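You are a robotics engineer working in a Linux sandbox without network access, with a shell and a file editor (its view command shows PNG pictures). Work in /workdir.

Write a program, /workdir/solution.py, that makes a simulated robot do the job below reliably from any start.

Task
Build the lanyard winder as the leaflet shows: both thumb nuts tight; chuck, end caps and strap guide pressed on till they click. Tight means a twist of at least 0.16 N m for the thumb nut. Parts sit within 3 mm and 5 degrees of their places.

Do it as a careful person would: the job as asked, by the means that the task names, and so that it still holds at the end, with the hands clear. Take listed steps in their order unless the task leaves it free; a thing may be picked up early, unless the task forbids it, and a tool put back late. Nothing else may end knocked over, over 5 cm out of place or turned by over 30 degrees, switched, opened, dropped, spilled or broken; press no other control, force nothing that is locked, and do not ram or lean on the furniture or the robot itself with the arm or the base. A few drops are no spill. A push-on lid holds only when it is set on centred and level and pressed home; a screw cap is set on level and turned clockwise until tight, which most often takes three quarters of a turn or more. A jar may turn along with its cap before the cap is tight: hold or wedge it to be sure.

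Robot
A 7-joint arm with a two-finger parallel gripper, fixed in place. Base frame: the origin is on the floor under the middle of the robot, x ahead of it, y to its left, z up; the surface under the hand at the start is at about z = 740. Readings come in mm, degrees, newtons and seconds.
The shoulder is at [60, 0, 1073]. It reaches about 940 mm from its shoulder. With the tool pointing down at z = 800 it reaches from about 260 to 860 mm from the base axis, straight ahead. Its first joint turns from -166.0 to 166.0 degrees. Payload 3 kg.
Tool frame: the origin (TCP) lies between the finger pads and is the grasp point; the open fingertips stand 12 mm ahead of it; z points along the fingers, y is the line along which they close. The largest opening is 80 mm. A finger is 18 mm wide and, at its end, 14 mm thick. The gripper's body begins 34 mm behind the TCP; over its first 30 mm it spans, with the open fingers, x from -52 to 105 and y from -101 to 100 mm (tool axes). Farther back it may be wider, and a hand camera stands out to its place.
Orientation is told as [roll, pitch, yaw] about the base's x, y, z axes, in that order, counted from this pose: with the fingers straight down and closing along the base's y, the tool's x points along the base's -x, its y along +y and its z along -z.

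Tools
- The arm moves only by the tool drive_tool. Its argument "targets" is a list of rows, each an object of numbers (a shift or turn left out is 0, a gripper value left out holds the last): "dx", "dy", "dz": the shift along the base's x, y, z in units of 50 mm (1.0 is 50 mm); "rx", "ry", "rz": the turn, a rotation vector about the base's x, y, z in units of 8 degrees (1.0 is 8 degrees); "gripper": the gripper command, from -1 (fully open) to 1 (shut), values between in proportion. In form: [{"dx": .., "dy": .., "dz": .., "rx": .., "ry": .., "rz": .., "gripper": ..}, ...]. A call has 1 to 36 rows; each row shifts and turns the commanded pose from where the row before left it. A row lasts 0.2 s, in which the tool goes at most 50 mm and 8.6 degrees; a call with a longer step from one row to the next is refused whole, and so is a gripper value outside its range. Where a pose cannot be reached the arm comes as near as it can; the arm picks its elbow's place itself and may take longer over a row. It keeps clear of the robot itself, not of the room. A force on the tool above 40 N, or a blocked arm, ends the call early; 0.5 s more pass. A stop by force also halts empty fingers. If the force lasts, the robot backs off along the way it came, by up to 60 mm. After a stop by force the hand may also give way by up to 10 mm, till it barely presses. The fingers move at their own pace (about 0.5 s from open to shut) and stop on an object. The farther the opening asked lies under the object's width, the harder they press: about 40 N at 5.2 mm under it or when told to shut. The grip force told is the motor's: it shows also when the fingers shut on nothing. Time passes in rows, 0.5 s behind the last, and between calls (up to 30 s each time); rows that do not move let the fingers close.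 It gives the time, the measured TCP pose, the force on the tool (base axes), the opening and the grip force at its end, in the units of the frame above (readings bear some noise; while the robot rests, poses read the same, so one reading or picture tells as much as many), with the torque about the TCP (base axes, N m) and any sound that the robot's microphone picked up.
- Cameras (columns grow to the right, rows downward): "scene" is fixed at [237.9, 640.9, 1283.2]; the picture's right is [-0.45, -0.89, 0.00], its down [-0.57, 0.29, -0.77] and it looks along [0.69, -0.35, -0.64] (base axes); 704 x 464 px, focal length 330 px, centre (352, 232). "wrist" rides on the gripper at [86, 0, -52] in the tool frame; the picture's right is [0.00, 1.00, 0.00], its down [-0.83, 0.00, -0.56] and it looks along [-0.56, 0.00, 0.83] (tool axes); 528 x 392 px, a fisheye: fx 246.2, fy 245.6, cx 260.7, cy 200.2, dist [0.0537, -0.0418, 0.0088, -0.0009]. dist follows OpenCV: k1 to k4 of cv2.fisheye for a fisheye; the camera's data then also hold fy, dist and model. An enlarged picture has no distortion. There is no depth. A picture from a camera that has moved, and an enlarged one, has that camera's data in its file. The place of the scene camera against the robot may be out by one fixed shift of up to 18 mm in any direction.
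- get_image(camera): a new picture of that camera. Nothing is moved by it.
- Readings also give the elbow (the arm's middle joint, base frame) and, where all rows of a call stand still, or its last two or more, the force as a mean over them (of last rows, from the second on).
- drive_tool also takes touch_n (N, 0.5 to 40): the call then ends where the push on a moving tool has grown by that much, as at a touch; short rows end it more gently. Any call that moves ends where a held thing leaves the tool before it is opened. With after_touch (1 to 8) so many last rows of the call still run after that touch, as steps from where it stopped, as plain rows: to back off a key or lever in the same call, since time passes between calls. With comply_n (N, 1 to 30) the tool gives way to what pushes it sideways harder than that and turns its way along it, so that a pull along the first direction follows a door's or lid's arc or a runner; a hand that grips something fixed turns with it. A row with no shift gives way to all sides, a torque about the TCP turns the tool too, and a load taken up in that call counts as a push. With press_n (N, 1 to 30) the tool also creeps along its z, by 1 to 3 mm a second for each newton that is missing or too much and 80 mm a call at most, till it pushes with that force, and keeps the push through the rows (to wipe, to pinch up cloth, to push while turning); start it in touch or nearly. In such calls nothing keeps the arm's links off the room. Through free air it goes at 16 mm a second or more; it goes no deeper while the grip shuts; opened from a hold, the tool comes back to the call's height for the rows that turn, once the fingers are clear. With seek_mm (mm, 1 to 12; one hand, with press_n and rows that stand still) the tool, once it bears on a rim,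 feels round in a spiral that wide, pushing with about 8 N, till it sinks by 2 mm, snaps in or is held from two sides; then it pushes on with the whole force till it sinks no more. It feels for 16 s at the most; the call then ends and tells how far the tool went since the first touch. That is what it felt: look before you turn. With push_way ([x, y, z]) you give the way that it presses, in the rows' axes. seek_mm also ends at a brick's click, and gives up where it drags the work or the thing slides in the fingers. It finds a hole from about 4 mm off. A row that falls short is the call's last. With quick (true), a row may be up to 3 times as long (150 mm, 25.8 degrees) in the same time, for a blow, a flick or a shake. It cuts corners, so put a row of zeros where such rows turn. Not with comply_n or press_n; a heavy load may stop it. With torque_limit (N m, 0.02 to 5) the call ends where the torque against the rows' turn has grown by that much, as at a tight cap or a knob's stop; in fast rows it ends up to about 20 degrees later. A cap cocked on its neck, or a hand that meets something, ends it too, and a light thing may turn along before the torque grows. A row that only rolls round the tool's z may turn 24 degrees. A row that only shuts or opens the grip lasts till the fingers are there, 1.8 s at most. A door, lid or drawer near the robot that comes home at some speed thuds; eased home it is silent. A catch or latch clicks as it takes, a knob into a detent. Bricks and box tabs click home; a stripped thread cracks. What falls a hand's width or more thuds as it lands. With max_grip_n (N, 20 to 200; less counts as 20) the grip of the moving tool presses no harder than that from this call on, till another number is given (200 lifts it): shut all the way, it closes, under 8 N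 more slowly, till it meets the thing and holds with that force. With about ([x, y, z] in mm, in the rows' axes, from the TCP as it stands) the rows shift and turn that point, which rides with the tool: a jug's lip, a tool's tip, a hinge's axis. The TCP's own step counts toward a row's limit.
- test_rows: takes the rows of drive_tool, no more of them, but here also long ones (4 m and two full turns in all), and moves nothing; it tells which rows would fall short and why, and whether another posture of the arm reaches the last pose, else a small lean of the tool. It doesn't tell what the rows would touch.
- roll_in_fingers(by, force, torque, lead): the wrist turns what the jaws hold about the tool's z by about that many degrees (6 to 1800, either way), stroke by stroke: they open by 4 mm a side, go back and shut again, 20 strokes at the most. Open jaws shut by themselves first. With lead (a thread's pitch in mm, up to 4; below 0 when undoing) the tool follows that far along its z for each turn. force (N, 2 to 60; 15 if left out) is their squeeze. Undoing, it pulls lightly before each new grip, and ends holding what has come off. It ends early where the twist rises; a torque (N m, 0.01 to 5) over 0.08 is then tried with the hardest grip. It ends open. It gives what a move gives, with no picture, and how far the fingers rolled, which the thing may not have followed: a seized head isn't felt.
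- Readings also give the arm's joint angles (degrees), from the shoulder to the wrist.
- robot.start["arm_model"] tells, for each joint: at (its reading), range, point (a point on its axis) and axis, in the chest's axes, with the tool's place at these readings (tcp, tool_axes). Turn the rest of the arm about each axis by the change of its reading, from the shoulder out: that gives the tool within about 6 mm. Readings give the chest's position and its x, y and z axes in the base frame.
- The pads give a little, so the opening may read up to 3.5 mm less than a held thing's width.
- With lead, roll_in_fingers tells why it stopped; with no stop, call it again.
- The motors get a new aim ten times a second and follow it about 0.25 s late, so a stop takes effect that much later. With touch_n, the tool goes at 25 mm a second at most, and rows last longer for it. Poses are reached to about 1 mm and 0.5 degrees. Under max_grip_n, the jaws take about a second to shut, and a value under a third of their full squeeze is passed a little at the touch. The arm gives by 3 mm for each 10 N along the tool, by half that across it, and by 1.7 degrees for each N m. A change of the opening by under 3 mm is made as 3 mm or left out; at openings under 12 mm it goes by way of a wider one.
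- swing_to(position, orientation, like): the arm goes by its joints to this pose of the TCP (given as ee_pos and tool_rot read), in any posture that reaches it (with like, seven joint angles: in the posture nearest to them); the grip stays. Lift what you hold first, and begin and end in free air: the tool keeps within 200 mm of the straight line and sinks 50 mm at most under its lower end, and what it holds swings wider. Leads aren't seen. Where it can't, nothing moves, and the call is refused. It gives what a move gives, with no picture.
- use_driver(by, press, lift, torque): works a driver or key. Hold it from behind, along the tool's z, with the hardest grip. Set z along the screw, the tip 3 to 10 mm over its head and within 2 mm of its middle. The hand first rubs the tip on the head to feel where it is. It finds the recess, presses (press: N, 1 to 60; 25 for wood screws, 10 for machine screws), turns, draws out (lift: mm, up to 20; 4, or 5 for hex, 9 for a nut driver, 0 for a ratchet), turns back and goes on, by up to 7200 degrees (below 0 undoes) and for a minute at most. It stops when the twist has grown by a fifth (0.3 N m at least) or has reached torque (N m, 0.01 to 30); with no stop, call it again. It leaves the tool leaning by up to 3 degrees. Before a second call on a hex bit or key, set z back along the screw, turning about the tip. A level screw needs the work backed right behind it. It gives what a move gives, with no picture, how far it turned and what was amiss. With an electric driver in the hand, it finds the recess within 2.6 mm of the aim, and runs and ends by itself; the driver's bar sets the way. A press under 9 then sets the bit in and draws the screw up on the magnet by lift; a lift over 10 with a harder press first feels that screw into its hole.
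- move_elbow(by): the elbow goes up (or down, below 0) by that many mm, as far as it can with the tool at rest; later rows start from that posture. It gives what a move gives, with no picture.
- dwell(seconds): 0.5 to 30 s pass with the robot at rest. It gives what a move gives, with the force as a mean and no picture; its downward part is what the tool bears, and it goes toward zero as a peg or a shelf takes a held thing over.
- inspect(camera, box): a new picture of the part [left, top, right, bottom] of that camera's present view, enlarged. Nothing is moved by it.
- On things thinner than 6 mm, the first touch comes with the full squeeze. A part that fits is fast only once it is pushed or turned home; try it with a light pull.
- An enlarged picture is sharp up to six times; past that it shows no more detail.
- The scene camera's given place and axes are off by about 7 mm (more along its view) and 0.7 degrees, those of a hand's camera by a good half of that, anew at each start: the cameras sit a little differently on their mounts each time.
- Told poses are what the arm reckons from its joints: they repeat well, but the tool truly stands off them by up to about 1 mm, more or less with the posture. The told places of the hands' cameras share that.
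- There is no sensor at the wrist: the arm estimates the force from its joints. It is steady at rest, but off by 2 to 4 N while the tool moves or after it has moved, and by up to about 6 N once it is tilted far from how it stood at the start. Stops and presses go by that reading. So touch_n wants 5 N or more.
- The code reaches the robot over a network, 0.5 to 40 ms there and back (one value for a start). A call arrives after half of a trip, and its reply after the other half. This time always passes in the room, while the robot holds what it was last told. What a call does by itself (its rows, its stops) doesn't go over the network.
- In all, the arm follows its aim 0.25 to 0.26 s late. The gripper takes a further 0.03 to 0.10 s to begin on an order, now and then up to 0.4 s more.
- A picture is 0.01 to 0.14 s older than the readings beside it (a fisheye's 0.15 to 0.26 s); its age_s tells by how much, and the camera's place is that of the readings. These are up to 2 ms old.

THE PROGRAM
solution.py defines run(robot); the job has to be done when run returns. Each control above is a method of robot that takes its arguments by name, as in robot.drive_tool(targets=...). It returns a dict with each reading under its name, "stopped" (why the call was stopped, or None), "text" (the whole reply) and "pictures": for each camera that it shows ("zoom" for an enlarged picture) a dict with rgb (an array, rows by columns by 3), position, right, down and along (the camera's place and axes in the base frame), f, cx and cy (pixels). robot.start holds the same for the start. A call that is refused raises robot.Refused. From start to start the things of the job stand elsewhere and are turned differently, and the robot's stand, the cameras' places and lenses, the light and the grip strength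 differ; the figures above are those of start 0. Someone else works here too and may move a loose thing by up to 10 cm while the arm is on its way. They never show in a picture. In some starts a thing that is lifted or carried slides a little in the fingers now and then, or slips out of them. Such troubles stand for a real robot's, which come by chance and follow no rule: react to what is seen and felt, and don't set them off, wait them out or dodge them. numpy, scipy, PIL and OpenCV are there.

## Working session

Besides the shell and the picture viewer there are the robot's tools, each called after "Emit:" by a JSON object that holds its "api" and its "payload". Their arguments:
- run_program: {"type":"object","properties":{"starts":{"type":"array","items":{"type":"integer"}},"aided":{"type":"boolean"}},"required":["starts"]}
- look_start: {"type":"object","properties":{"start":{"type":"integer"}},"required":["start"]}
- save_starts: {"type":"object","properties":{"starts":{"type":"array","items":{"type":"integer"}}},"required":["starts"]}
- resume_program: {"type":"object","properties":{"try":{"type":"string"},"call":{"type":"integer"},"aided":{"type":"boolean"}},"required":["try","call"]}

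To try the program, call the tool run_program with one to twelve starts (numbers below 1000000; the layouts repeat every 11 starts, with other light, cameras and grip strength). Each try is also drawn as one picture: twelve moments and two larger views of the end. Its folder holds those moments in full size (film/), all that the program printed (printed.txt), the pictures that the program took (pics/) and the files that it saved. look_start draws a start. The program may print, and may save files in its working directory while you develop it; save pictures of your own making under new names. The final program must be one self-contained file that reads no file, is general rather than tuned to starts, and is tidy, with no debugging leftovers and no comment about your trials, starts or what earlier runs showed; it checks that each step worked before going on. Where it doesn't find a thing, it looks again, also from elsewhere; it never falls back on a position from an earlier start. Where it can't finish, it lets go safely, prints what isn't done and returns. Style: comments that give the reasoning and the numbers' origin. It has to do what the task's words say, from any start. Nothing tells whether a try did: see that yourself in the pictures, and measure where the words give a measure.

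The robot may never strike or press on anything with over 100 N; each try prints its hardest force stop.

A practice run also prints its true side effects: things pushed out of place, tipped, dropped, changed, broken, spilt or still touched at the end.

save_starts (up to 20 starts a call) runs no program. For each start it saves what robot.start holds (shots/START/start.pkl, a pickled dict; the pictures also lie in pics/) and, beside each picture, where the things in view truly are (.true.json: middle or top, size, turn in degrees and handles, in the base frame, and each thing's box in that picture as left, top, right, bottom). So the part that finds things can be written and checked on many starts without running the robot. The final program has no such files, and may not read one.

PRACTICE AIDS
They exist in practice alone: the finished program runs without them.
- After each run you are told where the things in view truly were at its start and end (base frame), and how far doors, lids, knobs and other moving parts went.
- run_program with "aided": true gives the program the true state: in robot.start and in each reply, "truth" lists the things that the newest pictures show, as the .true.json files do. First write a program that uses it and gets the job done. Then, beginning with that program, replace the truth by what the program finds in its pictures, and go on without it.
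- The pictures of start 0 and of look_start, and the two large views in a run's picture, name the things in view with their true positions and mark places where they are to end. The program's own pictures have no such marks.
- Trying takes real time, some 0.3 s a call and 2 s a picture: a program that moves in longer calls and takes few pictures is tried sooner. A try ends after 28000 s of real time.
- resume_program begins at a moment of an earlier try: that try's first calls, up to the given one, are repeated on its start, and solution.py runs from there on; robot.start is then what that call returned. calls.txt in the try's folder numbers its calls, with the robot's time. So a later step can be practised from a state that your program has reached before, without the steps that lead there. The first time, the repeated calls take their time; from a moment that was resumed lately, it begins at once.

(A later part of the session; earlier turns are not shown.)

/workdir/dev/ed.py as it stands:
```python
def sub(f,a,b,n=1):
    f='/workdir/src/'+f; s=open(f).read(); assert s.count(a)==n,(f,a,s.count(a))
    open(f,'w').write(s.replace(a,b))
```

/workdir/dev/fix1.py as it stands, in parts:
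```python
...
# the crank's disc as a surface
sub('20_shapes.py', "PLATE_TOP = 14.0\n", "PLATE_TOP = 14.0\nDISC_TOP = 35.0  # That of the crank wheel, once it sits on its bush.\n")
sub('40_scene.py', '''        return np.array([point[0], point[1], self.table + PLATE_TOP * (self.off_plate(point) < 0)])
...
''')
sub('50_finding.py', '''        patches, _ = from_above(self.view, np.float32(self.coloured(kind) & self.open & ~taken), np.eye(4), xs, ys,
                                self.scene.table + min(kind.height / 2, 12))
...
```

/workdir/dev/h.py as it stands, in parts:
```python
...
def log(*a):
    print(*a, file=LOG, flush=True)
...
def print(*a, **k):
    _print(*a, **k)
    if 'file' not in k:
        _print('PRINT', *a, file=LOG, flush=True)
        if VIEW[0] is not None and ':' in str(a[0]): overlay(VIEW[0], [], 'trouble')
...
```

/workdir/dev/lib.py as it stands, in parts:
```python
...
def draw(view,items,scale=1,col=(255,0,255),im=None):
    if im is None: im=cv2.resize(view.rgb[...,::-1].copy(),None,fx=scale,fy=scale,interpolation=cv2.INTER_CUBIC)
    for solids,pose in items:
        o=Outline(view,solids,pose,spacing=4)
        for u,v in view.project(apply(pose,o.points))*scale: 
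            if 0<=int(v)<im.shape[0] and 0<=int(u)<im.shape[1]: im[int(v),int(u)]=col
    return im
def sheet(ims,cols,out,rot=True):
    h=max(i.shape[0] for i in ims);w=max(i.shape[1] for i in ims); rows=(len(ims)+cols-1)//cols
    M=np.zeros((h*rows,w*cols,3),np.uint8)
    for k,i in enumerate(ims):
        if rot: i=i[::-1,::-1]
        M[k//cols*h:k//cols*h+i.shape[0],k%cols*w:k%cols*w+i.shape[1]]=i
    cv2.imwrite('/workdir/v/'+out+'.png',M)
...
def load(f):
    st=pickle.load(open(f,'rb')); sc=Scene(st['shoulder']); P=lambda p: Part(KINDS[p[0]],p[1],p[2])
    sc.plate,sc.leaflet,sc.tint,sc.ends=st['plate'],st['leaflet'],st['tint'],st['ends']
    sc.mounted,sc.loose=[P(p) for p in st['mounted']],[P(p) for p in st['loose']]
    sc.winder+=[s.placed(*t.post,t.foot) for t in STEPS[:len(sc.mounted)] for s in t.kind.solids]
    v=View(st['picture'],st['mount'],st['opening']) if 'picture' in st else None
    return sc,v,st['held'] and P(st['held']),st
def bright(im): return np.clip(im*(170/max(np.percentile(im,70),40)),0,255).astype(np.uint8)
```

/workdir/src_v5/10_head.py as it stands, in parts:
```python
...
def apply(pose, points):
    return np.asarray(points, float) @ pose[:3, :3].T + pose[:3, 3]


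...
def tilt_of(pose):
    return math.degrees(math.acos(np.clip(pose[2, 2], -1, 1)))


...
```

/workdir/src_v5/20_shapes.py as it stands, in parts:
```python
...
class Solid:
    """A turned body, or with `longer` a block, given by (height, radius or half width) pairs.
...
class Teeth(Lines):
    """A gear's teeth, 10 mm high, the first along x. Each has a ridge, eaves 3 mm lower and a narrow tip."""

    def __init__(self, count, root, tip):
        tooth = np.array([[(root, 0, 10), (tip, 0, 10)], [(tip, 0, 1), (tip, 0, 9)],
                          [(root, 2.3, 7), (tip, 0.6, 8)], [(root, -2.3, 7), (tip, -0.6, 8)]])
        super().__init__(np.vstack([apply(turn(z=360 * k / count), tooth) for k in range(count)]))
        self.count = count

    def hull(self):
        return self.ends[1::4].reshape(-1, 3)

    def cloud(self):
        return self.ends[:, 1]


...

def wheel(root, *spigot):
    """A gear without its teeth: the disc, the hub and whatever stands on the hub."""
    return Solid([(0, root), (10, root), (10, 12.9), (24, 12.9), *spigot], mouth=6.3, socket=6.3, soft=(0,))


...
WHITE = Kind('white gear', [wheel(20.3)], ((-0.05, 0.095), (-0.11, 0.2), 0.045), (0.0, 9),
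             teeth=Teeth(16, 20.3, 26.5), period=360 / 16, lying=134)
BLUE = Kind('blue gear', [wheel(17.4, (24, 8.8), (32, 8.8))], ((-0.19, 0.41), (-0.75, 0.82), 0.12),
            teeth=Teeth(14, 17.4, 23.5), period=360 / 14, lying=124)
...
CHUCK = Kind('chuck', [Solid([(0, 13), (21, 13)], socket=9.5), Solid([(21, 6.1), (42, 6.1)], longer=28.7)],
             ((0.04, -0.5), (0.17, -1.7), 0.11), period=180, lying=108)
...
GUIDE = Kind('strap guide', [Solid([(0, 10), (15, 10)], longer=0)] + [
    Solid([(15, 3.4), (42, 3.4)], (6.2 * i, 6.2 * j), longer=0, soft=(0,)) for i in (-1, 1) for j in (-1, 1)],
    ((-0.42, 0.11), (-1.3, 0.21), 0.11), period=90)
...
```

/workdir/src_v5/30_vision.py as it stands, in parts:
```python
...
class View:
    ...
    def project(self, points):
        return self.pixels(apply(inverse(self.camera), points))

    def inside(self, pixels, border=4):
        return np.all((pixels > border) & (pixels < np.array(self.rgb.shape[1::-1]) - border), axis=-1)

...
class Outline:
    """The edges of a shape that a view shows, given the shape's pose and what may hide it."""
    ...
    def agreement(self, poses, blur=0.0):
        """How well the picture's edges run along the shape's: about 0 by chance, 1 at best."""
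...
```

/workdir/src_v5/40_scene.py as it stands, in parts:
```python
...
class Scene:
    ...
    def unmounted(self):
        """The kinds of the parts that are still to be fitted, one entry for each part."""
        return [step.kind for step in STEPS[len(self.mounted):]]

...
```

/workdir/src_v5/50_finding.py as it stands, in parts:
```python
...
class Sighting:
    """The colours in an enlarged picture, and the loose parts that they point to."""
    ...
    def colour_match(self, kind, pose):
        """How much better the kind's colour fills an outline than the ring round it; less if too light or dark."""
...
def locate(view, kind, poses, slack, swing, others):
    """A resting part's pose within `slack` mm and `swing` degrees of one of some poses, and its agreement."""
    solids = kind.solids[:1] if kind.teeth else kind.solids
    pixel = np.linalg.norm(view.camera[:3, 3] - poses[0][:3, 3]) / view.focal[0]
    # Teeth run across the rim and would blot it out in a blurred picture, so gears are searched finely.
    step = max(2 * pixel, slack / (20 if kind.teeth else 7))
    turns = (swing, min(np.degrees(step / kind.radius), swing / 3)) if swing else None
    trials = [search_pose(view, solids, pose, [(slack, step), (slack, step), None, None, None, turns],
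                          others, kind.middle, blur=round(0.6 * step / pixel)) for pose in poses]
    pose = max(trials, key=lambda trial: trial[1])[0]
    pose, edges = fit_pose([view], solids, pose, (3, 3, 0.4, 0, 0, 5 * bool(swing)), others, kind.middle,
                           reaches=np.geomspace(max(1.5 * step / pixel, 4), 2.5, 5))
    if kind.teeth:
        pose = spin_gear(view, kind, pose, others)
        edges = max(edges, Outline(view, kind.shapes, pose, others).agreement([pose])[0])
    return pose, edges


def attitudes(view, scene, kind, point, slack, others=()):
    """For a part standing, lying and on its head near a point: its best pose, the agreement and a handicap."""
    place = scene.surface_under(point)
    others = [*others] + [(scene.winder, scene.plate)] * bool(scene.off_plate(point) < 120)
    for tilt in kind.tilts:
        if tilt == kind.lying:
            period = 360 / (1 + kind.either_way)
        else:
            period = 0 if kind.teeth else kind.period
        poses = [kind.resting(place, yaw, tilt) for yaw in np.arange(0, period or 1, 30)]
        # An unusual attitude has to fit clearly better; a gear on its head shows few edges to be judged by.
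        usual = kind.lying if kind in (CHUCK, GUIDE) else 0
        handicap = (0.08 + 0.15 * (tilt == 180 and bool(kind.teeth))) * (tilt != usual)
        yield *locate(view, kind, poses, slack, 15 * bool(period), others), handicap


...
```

```bash
cd /workdir && cat > dev/t20.py <<'E'
exec(open('/workdir/dev/lib.py').read())
ims=[]
for f in sorted(glob.glob('runs/035_start114/v*_z.pkl')):
    n=int(f.split('/v')[1].split('_')[0])
    if not 417<=n<=560: continue
    sc,v,held,st=load(f)
    p=np.array([444,342,752.])
    if not v.inside(v.project(p),30): continue
    s=Sighting(v,sc)
    r=[(round(tilt_of(pose)),round(e,2),round(s.colour_match(WHITE,pose),2),apply(pose,WHITE.middle)[:2].round().tolist(),pose) for pose,e,h in attitudes(v,sc,WHITE,p,11)]
    print(n,[x[:4] for x in r])
    if len(ims)<8:
        im=draw(v,[(WHITE.shapes,r[2][4])]); c=v.project(p).astype(int); h=int(v.focal[0]*45/np.linalg.norm(v.camera[:3,3]-p))
        ims.append(cv2.resize(bright(im[max(c[1]-h,0):c[1]+h,max(c[0]-h,0):c[0]+h]),(300,300),interpolation=cv2.INTER_NEAREST))
sheet(ims,4,'head')
E
python dev/t20.py
```

```text
417 [(0, 0.18, np.float64(0.51), [433.0, 350.0]), (134, np.float64(0.51), np.float64(0.71), [445.0, 344.0]), (180, np.float64(0.47), np.float64(0.7), [443.0, 341.0])]
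422 [(0, 0.13, np.float64(0.52), [449.0, 348.0]), (134, 0.33, np.float64(0.55), [450.0, 342.0]), (180, 0.31, np.float64(0.9), [444.0, 341.0])]
427 [(0, np.float64(0.38), np.float64(0.74), [448.0, 347.0]), (134, 0.24, np.float64(0.66), [448.0, 347.0]), (180, 0.34, np.float64(0.49), [434.0, 332.0])]
430 [(0, np.float64(0.41), np.float64(0.76), [444.0, 348.0]), (134, 0.29, np.float64(0.68), [444.0, 348.0]), (180, np.float64(0.33), np.float64(0.71), [443.0, 341.0])]
433 [(0, np.float64(0.39), np.float64(0.76), [450.0, 340.0]), (134, np.float64(0.23), np.float64(0.68), [450.0, 339.0]), (180, 0.37, np.float64(0.52), [433.0, 348.0])]
445 [(0, np.float64(0.26), np.float64(0.76), [448.0, 347.0]), (134, 0.23, np.float64(0.66), [448.0, 347.0]), (180, np.float64(0.39), np.float64(0.68), [443.0, 341.0])]
448 [(0, np.float64(0.4), np.float64(0.75), [448.0, 346.0]), (134, 0.26, np.float64(0.67), [449.0, 345.0]), (180, np.float64(0.35), np.float64(0.69), [443.0, 341.0])]
451 [(0, np.float64(0.46), np.float64(0.77), [444.0, 348.0]), (134, np.float64(0.22), np.float64(0.69), [444.0, 348.0]), (180, np.float64(0.52), np.float64(0.72), [444.0, 345.0])]
454 [(0, np.float64(0.42), np.float64(0.78), [450.0, 340.0]), (134, 0.21, np.float64(0.71), [451.0, 341.0]), (180, np.float64(0.57), np.float64(0.73), [446.0, 341.0])]
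457 [(0, np.float64(0.3), np.float64(0.76), [449.0, 345.0]), (134, 0.25, np.float64(0.67), [448.0, 346.0]), (180, np.float64(0.42), np.float64(0.69), [443.0, 341.0])]
460 [(0, np.float64(0.4), np.float64(0.75), [446.0, 339.0]), (134, np.float64(0.47), np.float64(0.74), [447.0, 338.0]), (180, np.float64(0.38), np.float64(0.72), [443.0, 341.0])]
463 [(0, np.float64(0.31), np.float64(0.75), [447.0, 346.0]), (134, 0.21, np.float64(0.65), [448.0, 346.0]), (180, np.float64(0.41), np.float64(0.68), [443.0, 341.0])]
466 [(0, np.float64(0.39), np.float64(0.74), [448.0, 347.0]), (134, 0.32, np.float64(0.66), [448.0, 346.0]), (180, 0.31, np.float64(0.7), [443.0, 341.0])]
511 [(0, np.float64(0.56), np.float64(0.81), [443.0, 341.0]), (134, 0.33, np.float64(0.81), [441.0, 334.0]), (180, 0.84, np.float64(0.77), [443.0, 341.0])]
514 [(0, np.float64(0.26), np.float64(0.75), [449.0, 345.0]), (134, 0.31, np.float64(0.65), [448.0, 347.0]), (180, np.float64(0.36), np.float64(0.68), [443.0, 341.0])]
517 [(0, 0.12, np.float64(0.61), [443.0, 341.0]), (134, 0.3, np.float64(0.64), [444.0, 348.0]), (180, np.float64(0.41), np.float64(0.7), [444.0, 346.0])]
520 [(0, 0.09, 0.0, [448.0, 349.0]), (134, 0.13, 0.0, [451.0, 338.0]), (180, 0.18, 0.0, [441.0, 349.0])]
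```

```bash
cd /workdir && cat > dev/fix4.py <<'E'
import sys
sys.path.insert(0, 'dev')
from ed import sub
sub('20_shapes.py', '''    """A gear's teeth, 10 mm high, the first along x. Each has a ridge, eaves 3 mm lower and a narrow tip."""
''', '''    """A gear's teeth, 10 mm high, the first along x. Each has a narrow tip, and on both sides a ridge and eaves."""
''')
sub('20_shapes.py', '''        self.count = count

''', '''        self.count = count

    def edges(self, eye, spacing):
        """The edges of the side that faces the eye."""
        points, ways = super().edges(eye, spacing)
        return (points, ways) if eye[2] > 5 else (points * (1, 1, -1) + (0, 0, 10), ways * (1, 1, -1))

''')
sub('20_shapes.py', '''def wheel(root, *spigot):
    """A gear without its teeth: the disc, the hub and whatever stands on the hub."""
    return Solid([(0, root), (10, root), (10, 12.9), (24, 12.9), *spigot], mouth=6.3, socket=6.3, soft=(0,))
''', '''class Wheel(Solid):
    """A gear without its teeth: the disc, the hub and whatever stands on the hub."""

    def __init__(self, root, *spigot):
        super().__init__([(0, root), (10, root), (10, 12.9), (24, 12.9), *spigot], mouth=6.3, socket=6.3)

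    def edges(self, eye, spacing):
        """The teeth hide that rim of the disc which faces away from the eye."""
        self.soft = (0,) if eye[2] > self.z[:2].mean() else (1,)
        return super().edges(eye, spacing)
''')
s = open('src/20_shapes.py').read().replace('[wheel(', '[Wheel(')
open('src/20_shapes.py', 'w').write(s)
E
python dev/fix4.py; grep -n "wheel(" src/*.py; sed -i 's/round(e,2),round(s.colour_match(WHITE,pose),2)/round(float(e),2),round(float(s.colour_match(WHITE,pose)),2)/' dev/t20.py; python dev/t20.py
```

```text
417 [(0, 0.18, 0.51, [433.0, 350.0]), (134, 0.48, 0.7, [448.0, 347.0]), (180, 0.67, 0.7, [443.0, 341.0])]
422 [(0, 0.13, 0.52, [449.0, 348.0]), (134, 0.18, 0.77, [454.0, 352.0]), (180, 0.44, 0.92, [443.0, 341.0])]
427 [(0, 0.38, 0.74, [448.0, 347.0]), (134, 0.37, 0.67, [450.0, 343.0]), (180, 0.63, 0.69, [443.0, 341.0])]
430 [(0, 0.41, 0.76, [444.0, 348.0]), (134, 0.46, 0.68, [446.0, 348.0]), (180, 0.64, 0.71, [443.0, 341.0])]
433 [(0, 0.39, 0.76, [450.0, 340.0]), (134, 0.43, 0.68, [450.0, 342.0]), (180, 0.64, 0.71, [443.0, 341.0])]
445 [(0, 0.26, 0.76, [448.0, 347.0]), (134, 0.42, 0.66, [447.0, 346.0]), (180, 0.65, 0.68, [443.0, 341.0])]
448 [(0, 0.4, 0.75, [448.0, 346.0]), (134, 0.58, 0.67, [450.0, 343.0]), (180, 0.69, 0.69, [443.0, 341.0])]
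451 [(0, 0.46, 0.77, [444.0, 348.0]), (134, 0.51, 0.69, [445.0, 348.0]), (180, 0.68, 0.72, [443.0, 341.0])]
454 [(0, 0.42, 0.78, [450.0, 340.0]), (134, 0.55, 0.7, [450.0, 342.0]), (180, 0.73, 0.72, [443.0, 341.0])]
457 [(0, 0.3, 0.76, [449.0, 345.0]), (134, 0.44, 0.67, [447.0, 347.0]), (180, 0.62, 0.69, [443.0, 341.0])]
460 [(0, 0.4, 0.75, [446.0, 339.0]), (134, 0.5, 0.71, [451.0, 339.0]), (180, 0.68, 0.72, [443.0, 341.0])]
463 [(0, 0.31, 0.75, [447.0, 346.0]), (134, 0.4, 0.66, [448.0, 346.0]), (180, 0.64, 0.68, [443.0, 341.0])]
466 [(0, 0.39, 0.74, [448.0, 347.0]), (134, 0.33, 0.66, [450.0, 343.0]), (180, 0.59, 0.7, [443.0, 341.0])]
511 [(0, 0.56, 0.81, [443.0, 341.0]), (134, 0.31, 0.73, [436.0, 347.0]), (180, 0.68, 0.77, [443.0, 341.0])]
514 [(0, 0.26, 0.75, [449.0, 345.0]), (134, 0.38, 0.66, [448.0, 347.0]), (180, 0.66, 0.68, [443.0, 341.0])]
517 [(0, 0.12, 0.61, [443.0, 341.0]), (134, 0.31, 0.65, [447.0, 347.0]), (180, 0.6, 0.7, [443.0, 341.0])]
520 [(0, 0.09, 0.0, [448.0, 349.0]), (134, 0.14, 0.0, [455.0, 336.0]), (180, 0.12, 0.0, [439.0, 344.0])]
```

View /workdir/v/head.png

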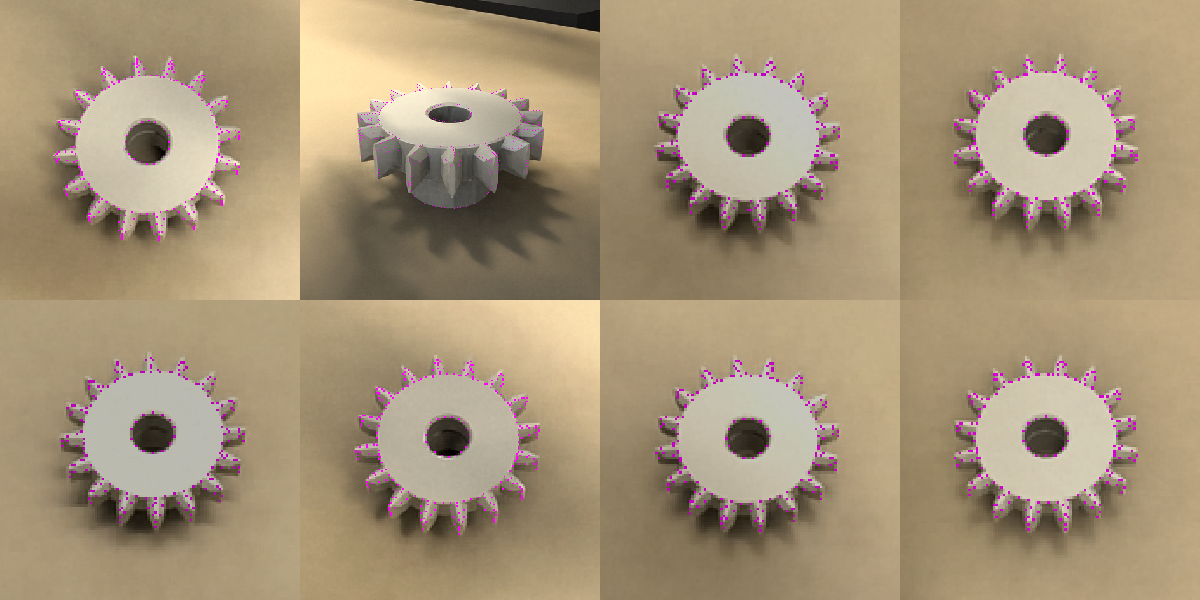

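```bash
cd /workdir && nproc && ls -d runs/03* | tr '\n' ' ' && cat > dev/t21.py <<'E'
import os
os.environ['OMP_NUM_THREADS']='1'; os.environ['OPENBLAS_NUM_THREADS']='1'
exec(open('/workdir/dev/lib.py').read())
cv2.setNumThreads(1)
from multiprocessing import Pool
def work(d):
    out=[]
    if not os.path.exists(d+'/s_survey.pkl'): return out
    sc0=load(d+'/s_survey.pkl')[0]
    gears=[p for p in sc0.loose if p.kind in (WHITE,BLUE)]
    for f in sorted(glob.glob(d+'/v*_z.pkl')):
        sc,v,held,st=load(f)
        if len(sc.mounted)>5: break
        if sc.plate is None or not sc.ends: continue
        for g in gears:
            if g.kind not in sc.unmounted() or (held and held.kind is g.kind): continue
            if not v.inside(v.project(apply(g.pose,g.kind.hull)),6).all(): continue
            r=[float(e) for pose,e,h in attitudes(v,sc,g.kind,g.middle,11)]
            out.append((f,g.kind.name,round(float(np.linalg.norm(v.camera[:3,3]-g.middle))),*np.round(r,2).tolist()))
    return out
if __name__=='__main__':
    with Pool(4) as p: R=sum(p.map(work,sorted(glob.glob('runs/036_*')+glob.glob('runs/031_*'))),[])
    A=np.array([r[3:] for r in R]); ok=A.max(1)>0.35
    print(len(R),ok.sum())
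    for k in range(3): print(k,np.percentile(A[ok,k],[0,5,50,95,100]))
    for k in (1,2):
        d=A[:,k]-A[:,0]; print('diff',k,np.percentile(d[ok],[50,90,95,99,100]))
        for i in np.argsort(-d*ok-(~ok)*-9)[:8]: print('  ',R[i])
E
time python dev/t21.py
```

```text
2
runs/030_start58 runs/031_start100 runs/031_start101 runs/031_start102 runs/031_start103 runs/031_start104 runs/031_start105 runs/031_start106 runs/031_start107 runs/031_start108 runs/031_start109 runs/031_start110 runs/032_start111 runs/032_start113 runs/032_start115 runs/032_start117 runs/032_start119 runs/032_start120 runs/033_start111 runs/034_start120 runs/035_start112 runs/035_start113 runs/035_start114 runs/035_start116 runs/036_start121 runs/036_start122 runs/036_start123 runs/036_start124 110 100
0 [0.31 0.43 0.69 0.79 0.96]
1 [0.04 0.19 0.37 0.54 0.91]
2 [0.12 0.2  0.41 0.63 0.89]
diff 1 [-0.27 -0.11 -0.08 -0.02  0.08]
   ('runs/036_start124/v175_z.pkl', 'white gear', 430, 0.38, 0.46, 0.28)
   ('runs/036_start123/v191_z.pkl', 'blue gear', 256, 0.38, 0.36, 0.17)
   ('runs/031_start101/v174_z.pkl', 'white gear', 325, 0.96, 0.91, 0.63)
   ('runs/036_start123/v034_z.pkl', 'blue gear', 474, 0.55, 0.5, 0.45)
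   ('runs/031_start106/v149_z.pkl', 'blue gear', 482, 0.46, 0.39, 0.34)
   ('runs/036_start124/v203_z.pkl', 'blue gear', 326, 0.38, 0.3, 0.89)
   ('runs/031_start105/v034_z.pkl', 'blue gear', 446, 0.43, 0.34, 0.48)
   ('runs/031_start101/v034_z.pkl', 'white gear', 442, 0.76, 0.67, 0.42)
diff 2 [-0.28 -0.01  0.05  0.26  0.51]
   ('runs/036_start124/v203_z.pkl', 'blue gear', 326, 0.38, 0.3, 0.89)
   ('runs/036_start123/v191_z.pkl', 'white gear', 330, 0.31, 0.04, 0.57)
   ('runs/031_start105/v033_z.pkl', 'blue gear', 446, 0.43, 0.32, 0.52)
   ('runs/031_start108/v034_z.pkl', 'blue gear', 496, 0.55, 0.38, 0.64)
   ('runs/036_start122/v033_z.pkl', 'blue gear', 444, 0.54, 0.37, 0.63)
   ('runs/031_start105/v034_z.pkl', 'blue gear', 446, 0.43, 0.34, 0.48)
   ('runs/031_start102/v034_z.pkl', 'blue gear', 442, 0.43, 0.32, 0.48)
   ('runs/031_start108/v033_z.pkl', 'blue gear', 496, 0.57, 0.26, 0.61)
real	1m8.157s
user	1m55.898s
sys	0m1.149s
```

```bash
cd /workdir && cat > dev/t22.py <<'E'
exec(open('/workdir/dev/lib.py').read())
ims=[]
for f,k in [('runs/036_start124/v203_z.pkl',BLUE),('runs/036_start123/v191_z.pkl',WHITE),('runs/036_start123/v191_z.pkl',BLUE),('runs/031_start105/v033_z.pkl',BLUE),('runs/031_start101/v174_z.pkl',WHITE)]:
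    sc,v,held,st=load(f); g=[p for p in load(f.rsplit('/',1)[0]+'/s_survey.pkl')[0].loose if p.kind is k][0]; p=g.middle
    s=Sighting(v,sc)
    for pose,e,h in attitudes(v,sc,k,p,11):
        print(f,round(tilt_of(pose)),round(float(e),2),'disc %.2f all %.2f n %d'%(Outline(v,k.solids[:1],pose).agreement([pose])[0],Outline(v,k.shapes,pose).agreement([pose])[0],len(Outline(v,k.solids[:1],pose).points)),'col %.2f'%s.colour_match(k,pose),apply(pose,k.middle)-p)
        im=draw(v,[(k.shapes,pose)]); c=v.project(p).astype(int); h=int(v.focal[0]*45/np.linalg.norm(v.camera[:3,3]-p))
        ims.append(cv2.resize(bright(im[max(c[1]-h,0):c[1]+h,max(c[0]-h,0):c[0]+h]),(220,220),interpolation=cv2.INTER_NEAREST))
sheet(ims,6,'head')
E
python dev/t22.py
```

```text
runs/036_start124/v203_z.pkl 0 0.38 disc 0.37 all 0.05 n 11 col 0.00 [-11.81 -11.92   0.  ]
runs/036_start124/v203_z.pkl 124 0.3 disc 0.31 all 0.13 n 7 col 0.00 [-11.58  11.2    0.25]
runs/036_start124/v203_z.pkl 180 0.89 disc 0.62 all 0.62 n 4 col 0.00 [-3.33 -3.66  0.01]
runs/036_start123/v191_z.pkl 0 0.31 disc 0.31 all 0.01 n 3 col 0.00 [-10.22 -10.19  -0.  ]
runs/036_start123/v191_z.pkl 134 0.04 disc 0.10 all 0.04 n 3 col 0.00 [-11.83 -11.85   5.61]
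runs/036_start123/v191_z.pkl 180 0.57 disc 0.41 all 0.08 n 4 col 0.00 [-10.85 -11.79  -0.01]
runs/036_start123/v191_z.pkl 0 0.38 disc 0.29 all 0.26 n 91 col 0.47 [ 0.78 -0.48 -0.04]
runs/036_start123/v191_z.pkl 124 0.36 disc 0.31 all 0.24 n 73 col 0.50 [ 0.93 -2.87  0.2 ]
runs/036_start123/v191_z.pkl 180 0.17 disc 0.16 all 0.07 n 69 col 0.15 [11.69 -5.26  0.05]
runs/031_start105/v033_z.pkl 0 0.43 disc 0.44 all 0.25 n 85 col 0.75 [-0.08 -0.17  0.  ]
runs/031_start105/v033_z.pkl 124 0.32 disc 0.27 all 0.04 n 50 col 0.60 [ 8.5  11.8   0.25]
runs/031_start105/v033_z.pkl 180 0.52 disc 0.45 all -0.05 n 37 col 0.67 [-2.09  1.71  0.  ]
runs/031_start101/v174_z.pkl 0 0.96 disc 0.00 all 0.96 n 0 col 0.00 [-6.16 10.26  0.  ]
runs/031_start101/v174_z.pkl 134 0.91 disc 0.98 all -0.17 n 1 col 0.00 [ 1.68 -5.78  5.62]
runs/031_start101/v174_z.pkl 180 0.63 disc 0.71 all 0.12 n 5 col 0.00 [-12.38 -11.8    0.01]
```

View /workdir/v/head.png

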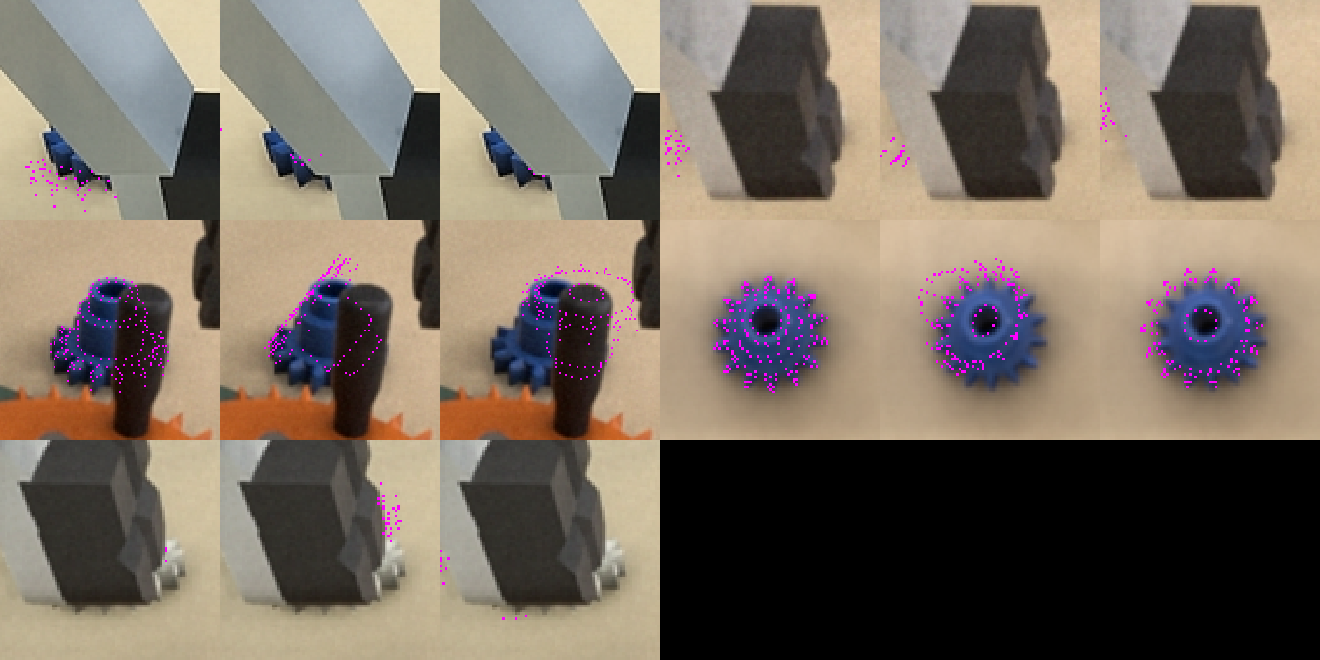

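```bash
cd /workdir && cat > dev/fix5.py <<'E'
import sys
sys.path.insert(0, 'dev')
from ed import sub
sub('50_finding.py', '''        edges = max(edges, Outline(view, kind.shapes, pose, others).agreement([pose])[0])
''', '''        toothed = Outline(view, kind.shapes, pose, others).agreement([pose])[0]
        # From afar the teeth blur. An upright gear is then known by its hub; any other shows little but its teeth.
        edges = max(edges, toothed) if tilt_of(pose) < 20 else toothed
''')
sub('50_finding.py', '''        # An unusual attitude has to fit clearly better; a gear on its head shows few edges to be judged by.
        usual = kind.lying if kind in (CHUCK, GUIDE) else 0
        handicap = (0.08 + 0.15 * (tilt == 180 and bool(kind.teeth))) * (tilt != usual)
        yield *locate(view, kind, poses, slack, 15 * bool(period), others), handicap
''', '''        # An unusual attitude has to fit clearly better.
        usual = kind.lying if kind in (CHUCK, GUIDE) else 0
        yield *locate(view, kind, poses, slack, 15 * bool(period), others), 0.08 * (tilt != usual)
''')
E
python dev/fix5.py; python dev/t20.py; python dev/t21.py; grep -l "'white gear', \[[^]]*\], 1[38]\|'blue gear', \[[^]]*\], 1[28]" runs/0[23]*/log.txt
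```

```text
417 [(0, 0.18, 0.51, [433.0, 350.0]), (134, 0.42, 0.7, [448.0, 347.0]), (180, 0.67, 0.7, [443.0, 341.0])]
422 [(0, 0.13, 0.52, [449.0, 348.0]), (134, 0.11, 0.77, [454.0, 352.0]), (180, 0.38, 0.92, [443.0, 341.0])]
427 [(0, 0.38, 0.74, [448.0, 347.0]), (134, 0.37, 0.67, [450.0, 343.0]), (180, 0.53, 0.69, [443.0, 341.0])]
430 [(0, 0.41, 0.76, [444.0, 348.0]), (134, 0.46, 0.68, [446.0, 348.0]), (180, 0.64, 0.71, [443.0, 341.0])]
433 [(0, 0.39, 0.76, [450.0, 340.0]), (134, 0.43, 0.68, [450.0, 342.0]), (180, 0.55, 0.71, [443.0, 341.0])]
445 [(0, 0.26, 0.76, [448.0, 347.0]), (134, 0.42, 0.66, [447.0, 346.0]), (180, 0.65, 0.68, [443.0, 341.0])]
448 [(0, 0.4, 0.75, [448.0, 346.0]), (134, 0.46, 0.67, [450.0, 343.0]), (180, 0.63, 0.69, [443.0, 341.0])]
451 [(0, 0.46, 0.77, [444.0, 348.0]), (134, 0.48, 0.69, [445.0, 348.0]), (180, 0.62, 0.72, [443.0, 341.0])]
454 [(0, 0.42, 0.78, [450.0, 340.0]), (134, 0.55, 0.7, [450.0, 342.0]), (180, 0.55, 0.72, [443.0, 341.0])]
457 [(0, 0.3, 0.76, [449.0, 345.0]), (134, 0.44, 0.67, [447.0, 347.0]), (180, 0.6, 0.69, [443.0, 341.0])]
460 [(0, 0.4, 0.75, [446.0, 339.0]), (134, 0.45, 0.71, [451.0, 339.0]), (180, 0.59, 0.72, [443.0, 341.0])]
463 [(0, 0.31, 0.75, [447.0, 346.0]), (134, 0.4, 0.66, [448.0, 346.0]), (180, 0.64, 0.68, [443.0, 341.0])]
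466 [(0, 0.39, 0.74, [448.0, 347.0]), (134, 0.31, 0.66, [450.0, 343.0]), (180, 0.56, 0.7, [443.0, 341.0])]
511 [(0, 0.56, 0.81, [443.0, 341.0]), (134, 0.18, 0.73, [436.0, 347.0]), (180, 0.66, 0.77, [443.0, 341.0])]
514 [(0, 0.26, 0.75, [449.0, 345.0]), (134, 0.38, 0.66, [448.0, 347.0]), (180, 0.65, 0.68, [443.0, 341.0])]
517 [(0, 0.12, 0.61, [443.0, 341.0]), (134, 0.31, 0.65, [447.0, 347.0]), (180, 0.6, 0.7, [443.0, 341.0])]
520 [(0, 0.09, 0.0, [448.0, 349.0]), (134, 0.05, 0.0, [455.0, 336.0]), (180, 0.0, 0.0, [439.0, 344.0])]
110 99
0 [0.36 0.43 0.7  0.79 0.96]
1 [-0.17  0.02  0.1   0.23  0.28]
2 [-0.09 -0.02  0.09  0.26  0.62]
diff 1 [-0.58 -0.37 -0.27 -0.23 -0.14]
   ('runs/036_start123/v191_z.pkl', 'blue gear', 256, 0.38, 0.24, 0.07)
   ('runs/031_start106/v149_z.pkl', 'blue gear', 482, 0.46, 0.23, 0.13)
   ('runs/036_start123/v182_z.pkl', 'white gear', 328, 0.36, 0.12, 0.2)
   ('runs/036_start124/v203_z.pkl', 'blue gear', 326, 0.38, 0.13, 0.62)
   ('runs/031_start103/v172_z.pkl', 'blue gear', 491, 0.55, 0.28, 0.2)
   ('runs/031_start101/v174_z.pkl', 'blue gear', 250, 0.44, 0.17, 0.05)
   ('runs/031_start109/v154_z.pkl', 'white gear', 352, 0.51, 0.21, 0.09)
   ('runs/036_start124/v175_z.pkl', 'white gear', 430, 0.38, 0.04, -0.0)
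diff 2 [-0.56 -0.37 -0.31 -0.15  0.24]
   ('runs/036_start124/v203_z.pkl', 'blue gear', 326, 0.38, 0.13, 0.62)
   ('runs/036_start123/v182_z.pkl', 'white gear', 328, 0.36, 0.12, 0.2)
   ('runs/031_start104/v033_z.pkl', 'white gear', 451, 0.66, 0.18, 0.46)
   ('runs/031_start106/v033_z.pkl', 'white gear', 442, 0.73, 0.13, 0.45)
   ('runs/036_start123/v033_z.pkl', 'white gear', 449, 0.75, 0.16, 0.45)
   ('runs/036_start123/v191_z.pkl', 'blue gear', 256, 0.38, 0.24, 0.07)
   ('runs/031_start106/v149_z.pkl', 'blue gear', 482, 0.46, 0.23, 0.13)
   ('runs/031_start101/v034_z.pkl', 'white gear', 442, 0.76, 0.26, 0.42)
runs/024_start48/log.txt
runs/027_start50/log.txt
runs/032_start115/log.txt
runs/032_start117/log.txt
runs/032_start119/log.txt
runs/032_start120/log.txt
runs/035_start112/log.txt
runs/035_start114/log.txt
runs/035_start116/log.txt
```

```bash
cd /workdir && cat > dev/t23.py <<'E'
exec(open('/workdir/dev/lib.py').read())
import re,os
for d in 'runs/024_start48 runs/027_start50 runs/032_start115 runs/032_start117 runs/032_start119 runs/032_start120 runs/035_start112 runs/035_start116'.split():
    last=None;n=None;cnt=0
    for l in open(d+'/log.txt'):
        m=re.match(r'  #(\d+) inspect',l)
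        if m:
            n=int(m[1])
            if last and last[2]:
                todo=[(last[0],last[1],'close')]; last=None
            else: continue
        elif l.startswith('take_in'):
            todo=[(WHITE if a=='white' else BLUE,np.array(eval(b)),c) for a,b,c in re.findall(r"'(white|blue) gear', (\[[^]]*\]), (1\d\d)",l)]
        elif re.match('pick (white|blue) gear.*drop',l):
            last=(WHITE if 'white' in l else BLUE,np.array(l.split('[')[1].split(']')[0].split(),float),True); continue
        else: continue
        for k,p,tag in todo:
            f='%s/v%03d_z.pkl'%(d,n)
            if not os.path.exists(f): continue
            cnt+=1
            if cnt>9: break
            sc,v,held,st=load(f)
            print(d[5:],n,k.name[:5],tag,' | '.join('%d: disc %.2f all %.2f'%(round(tilt_of(pose)),Outline(v,k.solids[:1],pose).agreement([pose])[0],Outline(v,k.shapes,pose).agreement([pose])[0]) for pose,e,h in attitudes(v,sc,k,p,6 if tag=='close' else 11)))
E
python dev/t23.py
```

```text
024_start48 28 white 134 0: disc 0.20 all 0.05 | 134: disc 0.65 all 0.36 | 180: disc 0.20 all 0.06
024_start48 507 white 134 0: disc 0.41 all 0.16 | 134: disc 0.53 all 0.23 | 180: disc 0.19 all 0.02
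027_start50 424 blue  124 0: disc 0.29 all 0.12 | 124: disc 0.48 all 0.44 | 180: disc 0.47 all 0.08
027_start50 430 blue  124 0: disc 0.18 all 0.11 | 124: disc 0.53 all 0.49 | 180: disc 0.21 all 0.09
027_start50 445 blue  124 0: disc 0.30 all 0.13 | 124: disc 0.52 all 0.45 | 180: disc 0.50 all 0.08
027_start50 448 blue  124 0: disc 0.30 all 0.02 | 124: disc 0.55 all 0.45 | 180: disc 0.38 all -0.02
027_start50 484 blue  124 0: disc 0.22 all 0.12 | 124: disc 0.60 all 0.56 | 180: disc 0.14 all 0.06
027_start50 487 blue  124 0: disc 0.31 all 0.10 | 124: disc 0.51 all 0.48 | 180: disc 0.27 all 0.03
027_start50 493 blue  124 0: disc 0.39 all 0.11 | 124: disc 0.55 all 0.48 | 180: disc 0.37 all 0.07
027_start50 523 blue  124 0: disc 0.40 all 0.11 | 124: disc 0.66 all 0.50 | 180: disc 0.42 all 0.02
027_start50 526 blue  124 0: disc 0.21 all 0.13 | 124: disc 0.52 all 0.51 | 180: disc 0.32 all 0.11
032_start117 492 blue  124 0: disc 0.17 all 0.01 | 124: disc 0.46 all 0.34 | 180: disc 0.44 all 0.04
032_start119 591 blue  124 0: disc 0.20 all 0.09 | 124: disc 0.20 all 0.10 | 180: disc 0.13 all 0.10
032_start119 607 blue  124 0: disc 0.23 all 0.12 | 124: disc 0.46 all 0.50 | 180: disc 0.22 all 0.06
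032_start119 613 blue  124 0: disc 0.17 all 0.13 | 124: disc 0.56 all 0.45 | 180: disc 0.39 all 0.14
032_start119 631 blue  124 0: disc 0.35 all 0.06 | 124: disc 0.23 all 0.03 | 180: disc 0.39 all 0.16
032_start119 640 blue  124 0: disc 0.32 all 0.16 | 124: disc 0.20 all 0.41 | 180: disc 0.15 all 0.10
032_start119 667 blue  124 0: disc 0.18 all 0.10 | 124: disc 0.46 all 0.45 | 180: disc 0.25 all 0.19
032_start119 674 blue  124 0: disc 0.20 all 0.06 | 124: disc 0.41 all 0.45 | 180: disc 0.21 all 0.10
035_start112 473 blue  124 0: disc 0.35 all 0.08 | 124: disc 0.61 all 0.50 | 180: disc 0.42 all 0.04
035_start112 507 blue  close 0: disc 0.06 all 0.07 | 124: disc 0.06 all 0.04 | 180: disc 0.03 all 0.07
035_start116 567 white 134 0: disc 0.37 all 0.18 | 134: disc 0.64 all 0.47 | 180: disc 0.25 all 0.07
035_start116 668 white 134 0: disc 0.33 all 0.14 | 134: disc 0.75 all 0.54 | 180: disc 0.26 all 0.05
035_start116 826 blue  124 0: disc 0.21 all 0.06 | 124: disc 0.22 all 0.08 | 180: disc 0.36 all 0.07
035_start116 867 blue  close 0: disc 0.00 all 0.00 | 124: disc 0.00 all 0.00 | 180: disc 0.00 all 0.00
```

```bash
cd /workdir && cat > dev/fix6.py <<'E'
import sys
sys.path.insert(0, 'dev')
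from ed import sub
sub('50_finding.py', '''        # From afar the teeth blur. An upright gear is then known by its hub; any other shows little but its teeth.
        edges = max(edges, toothed) if tilt_of(pose) < 20 else toothed
''', '''        # From afar the teeth blur, so the body alone may agree better, but by more than 0.25 only in a false match.
        edges = np.clip(edges, toothed, toothed + 0.25)
''')
E
python dev/fix6.py; python dev/t20.py; sed -i 's/if p.kind in (WHITE,BLUE)\]/if p.kind in (WHITE,BLUE,CRANK)]/; s/r=\[float(e) for pose,e,h in attitudes(v,sc,g.kind,g.middle,11)\]/a=list(attitudes(v,sc,g.kind,g.middle,11)); r=([float(e) for pose,e,h in a]+[0,0])[:3]+[float(Outline(v,g.kind.solids[:1],a[0][0]).agreement([a[0][0]])[0])]/' dev/t21.py; cat >> dev/t21.py <<'E'
    d=A[:,3]-A[:,0]
    print('loss'); 
    for i in np.argsort(-d)[:12]: print('  ',R[i])
E
python dev/t21.py
```

```text
417 [(0, 0.18, 0.51, [433.0, 350.0]), (134, 0.48, 0.7, [448.0, 347.0]), (180, 0.67, 0.7, [443.0, 341.0])]
422 [(0, 0.13, 0.52, [449.0, 348.0]), (134, 0.18, 0.77, [454.0, 352.0]), (180, 0.44, 0.92, [443.0, 341.0])]
427 [(0, 0.38, 0.74, [448.0, 347.0]), (134, 0.37, 0.67, [450.0, 343.0]), (180, 0.63, 0.69, [443.0, 341.0])]
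430 [(0, 0.41, 0.76, [444.0, 348.0]), (134, 0.46, 0.68, [446.0, 348.0]), (180, 0.64, 0.71, [443.0, 341.0])]
433 [(0, 0.39, 0.76, [450.0, 340.0]), (134, 0.43, 0.68, [450.0, 342.0]), (180, 0.64, 0.71, [443.0, 341.0])]
445 [(0, 0.26, 0.76, [448.0, 347.0]), (134, 0.42, 0.66, [447.0, 346.0]), (180, 0.65, 0.68, [443.0, 341.0])]
448 [(0, 0.4, 0.75, [448.0, 346.0]), (134, 0.58, 0.67, [450.0, 343.0]), (180, 0.69, 0.69, [443.0, 341.0])]
451 [(0, 0.46, 0.77, [444.0, 348.0]), (134, 0.51, 0.69, [445.0, 348.0]), (180, 0.68, 0.72, [443.0, 341.0])]
454 [(0, 0.42, 0.78, [450.0, 340.0]), (134, 0.55, 0.7, [450.0, 342.0]), (180, 0.73, 0.72, [443.0, 341.0])]
457 [(0, 0.3, 0.76, [449.0, 345.0]), (134, 0.44, 0.67, [447.0, 347.0]), (180, 0.62, 0.69, [443.0, 341.0])]
460 [(0, 0.4, 0.75, [446.0, 339.0]), (134, 0.5, 0.71, [451.0, 339.0]), (180, 0.68, 0.72, [443.0, 341.0])]
463 [(0, 0.31, 0.75, [447.0, 346.0]), (134, 0.4, 0.66, [448.0, 346.0]), (180, 0.64, 0.68, [443.0, 341.0])]
466 [(0, 0.39, 0.74, [448.0, 347.0]), (134, 0.33, 0.66, [450.0, 343.0]), (180, 0.59, 0.7, [443.0, 341.0])]
511 [(0, 0.56, 0.81, [443.0, 341.0]), (134, 0.31, 0.73, [436.0, 347.0]), (180, 0.68, 0.77, [443.0, 341.0])]
514 [(0, 0.26, 0.75, [449.0, 345.0]), (134, 0.38, 0.66, [448.0, 347.0]), (180, 0.66, 0.68, [443.0, 341.0])]
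517 [(0, 0.12, 0.61, [443.0, 341.0]), (134, 0.31, 0.65, [447.0, 347.0]), (180, 0.6, 0.7, [443.0, 341.0])]
520 [(0, 0.09, 0.0, [448.0, 349.0]), (134, 0.14, 0.0, [455.0, 336.0]), (180, 0.12, 0.0, [439.0, 344.0])]
150 132
0 [0.25 0.44 0.65 0.75 0.96]
1 [0.   0.   0.29 0.4  0.51]
2 [0.   0.   0.27 0.44 0.87]
diff 1 [-0.4  -0.18 -0.13 -0.01  0.04]
   ('runs/036_start124/v175_z.pkl', 'white gear', 430, 0.25, 0.29, 0.25, 0.43)
   ('runs/036_start124/v203_z.pkl', 'blue gear', 326, 0.3, 0.3, 0.87, 0.37)
   ('runs/036_start123/v191_z.pkl', 'blue gear', 256, 0.38, 0.36, 0.17, 0.29)
   ('runs/031_start106/v149_z.pkl', 'blue gear', 482, 0.46, 0.39, 0.34, 0.47)
   ('runs/036_start123/v182_z.pkl', 'white gear', 328, 0.36, 0.25, 0.2, 0.46)
   ('runs/031_start102/v034_z.pkl', 'blue gear', 442, 0.43, 0.32, 0.33, 0.51)
   ('runs/031_start101/v174_z.pkl', 'blue gear', 250, 0.44, 0.32, 0.12, 0.36)
   ('runs/031_start105/v034_z.pkl', 'blue gear', 446, 0.43, 0.3, 0.16, 0.45)
diff 2 [-0.39 -0.21 -0.17 -0.03  0.57]
   ('runs/036_start124/v203_z.pkl', 'blue gear', 326, 0.3, 0.3, 0.87, 0.37)
   ('runs/036_start124/v175_z.pkl', 'white gear', 430, 0.25, 0.29, 0.25, 0.43)
   ('runs/031_start102/v034_z.pkl', 'blue gear', 442, 0.43, 0.32, 0.33, 0.51)
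   ('runs/031_start106/v149_z.pkl', 'blue gear', 482, 0.46, 0.39, 0.34, 0.47)
   ('runs/036_start123/v222_z.pkl', 'blue gear', 293, 0.53, 0.28, 0.39, 0.51)
   ('runs/031_start110/v035_z.pkl', 'blue gear', 519, 0.54, 0.28, 0.39, 0.46)
   ('runs/036_start123/v182_z.pkl', 'white gear', 328, 0.36, 0.25, 0.2, 0.46)
   ('runs/036_start121/v034_z.pkl', 'blue gear', 520, 0.55, 0.37, 0.37, 0.49)
loss
   ('runs/031_start102/v174_z.pkl', 'white gear', 433, 0.58, 0.28, 0.27, 0.81)
   ('runs/031_start108/v033_z.pkl', 'crank wheel', 426, 0.55, 0.0, 0.0, 0.78)
   ('runs/031_start107/v172_z.pkl', 'white gear', 398, 0.48, 0.35, 0.19, 0.69)
   ('runs/031_start108/v033_z.pkl', 'white gear', 576, 0.6, 0.38, 0.22, 0.79)
   ('runs/036_start124/v183_z.pkl', 'white gear', 431, 0.58, 0.26, 0.21, 0.77)
   ('runs/036_start124/v175_z.pkl', 'white gear', 430, 0.25, 0.29, 0.25, 0.43)
   ('runs/031_start105/v034_z.pkl', 'crank wheel', 553, 0.52, 0.0, 0.0, 0.69)
   ('runs/031_start109/v034_z.pkl', 'crank wheel', 521, 0.56, 0.0, 0.0, 0.72)
   ('runs/031_start110/v035_z.pkl', 'white gear', 496, 0.6, 0.28, 0.24, 0.75)
   ('runs/031_start108/v034_z.pkl', 'white gear', 576, 0.62, 0.29, 0.21, 0.77)
   ('runs/031_start105/v033_z.pkl', 'white gear', 473, 0.6, 0.3, 0.27, 0.75)
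   ('runs/031_start110/v035_z.pkl', 'crank wheel', 431, 0.52, 0.0, 0.0, 0.67)
```

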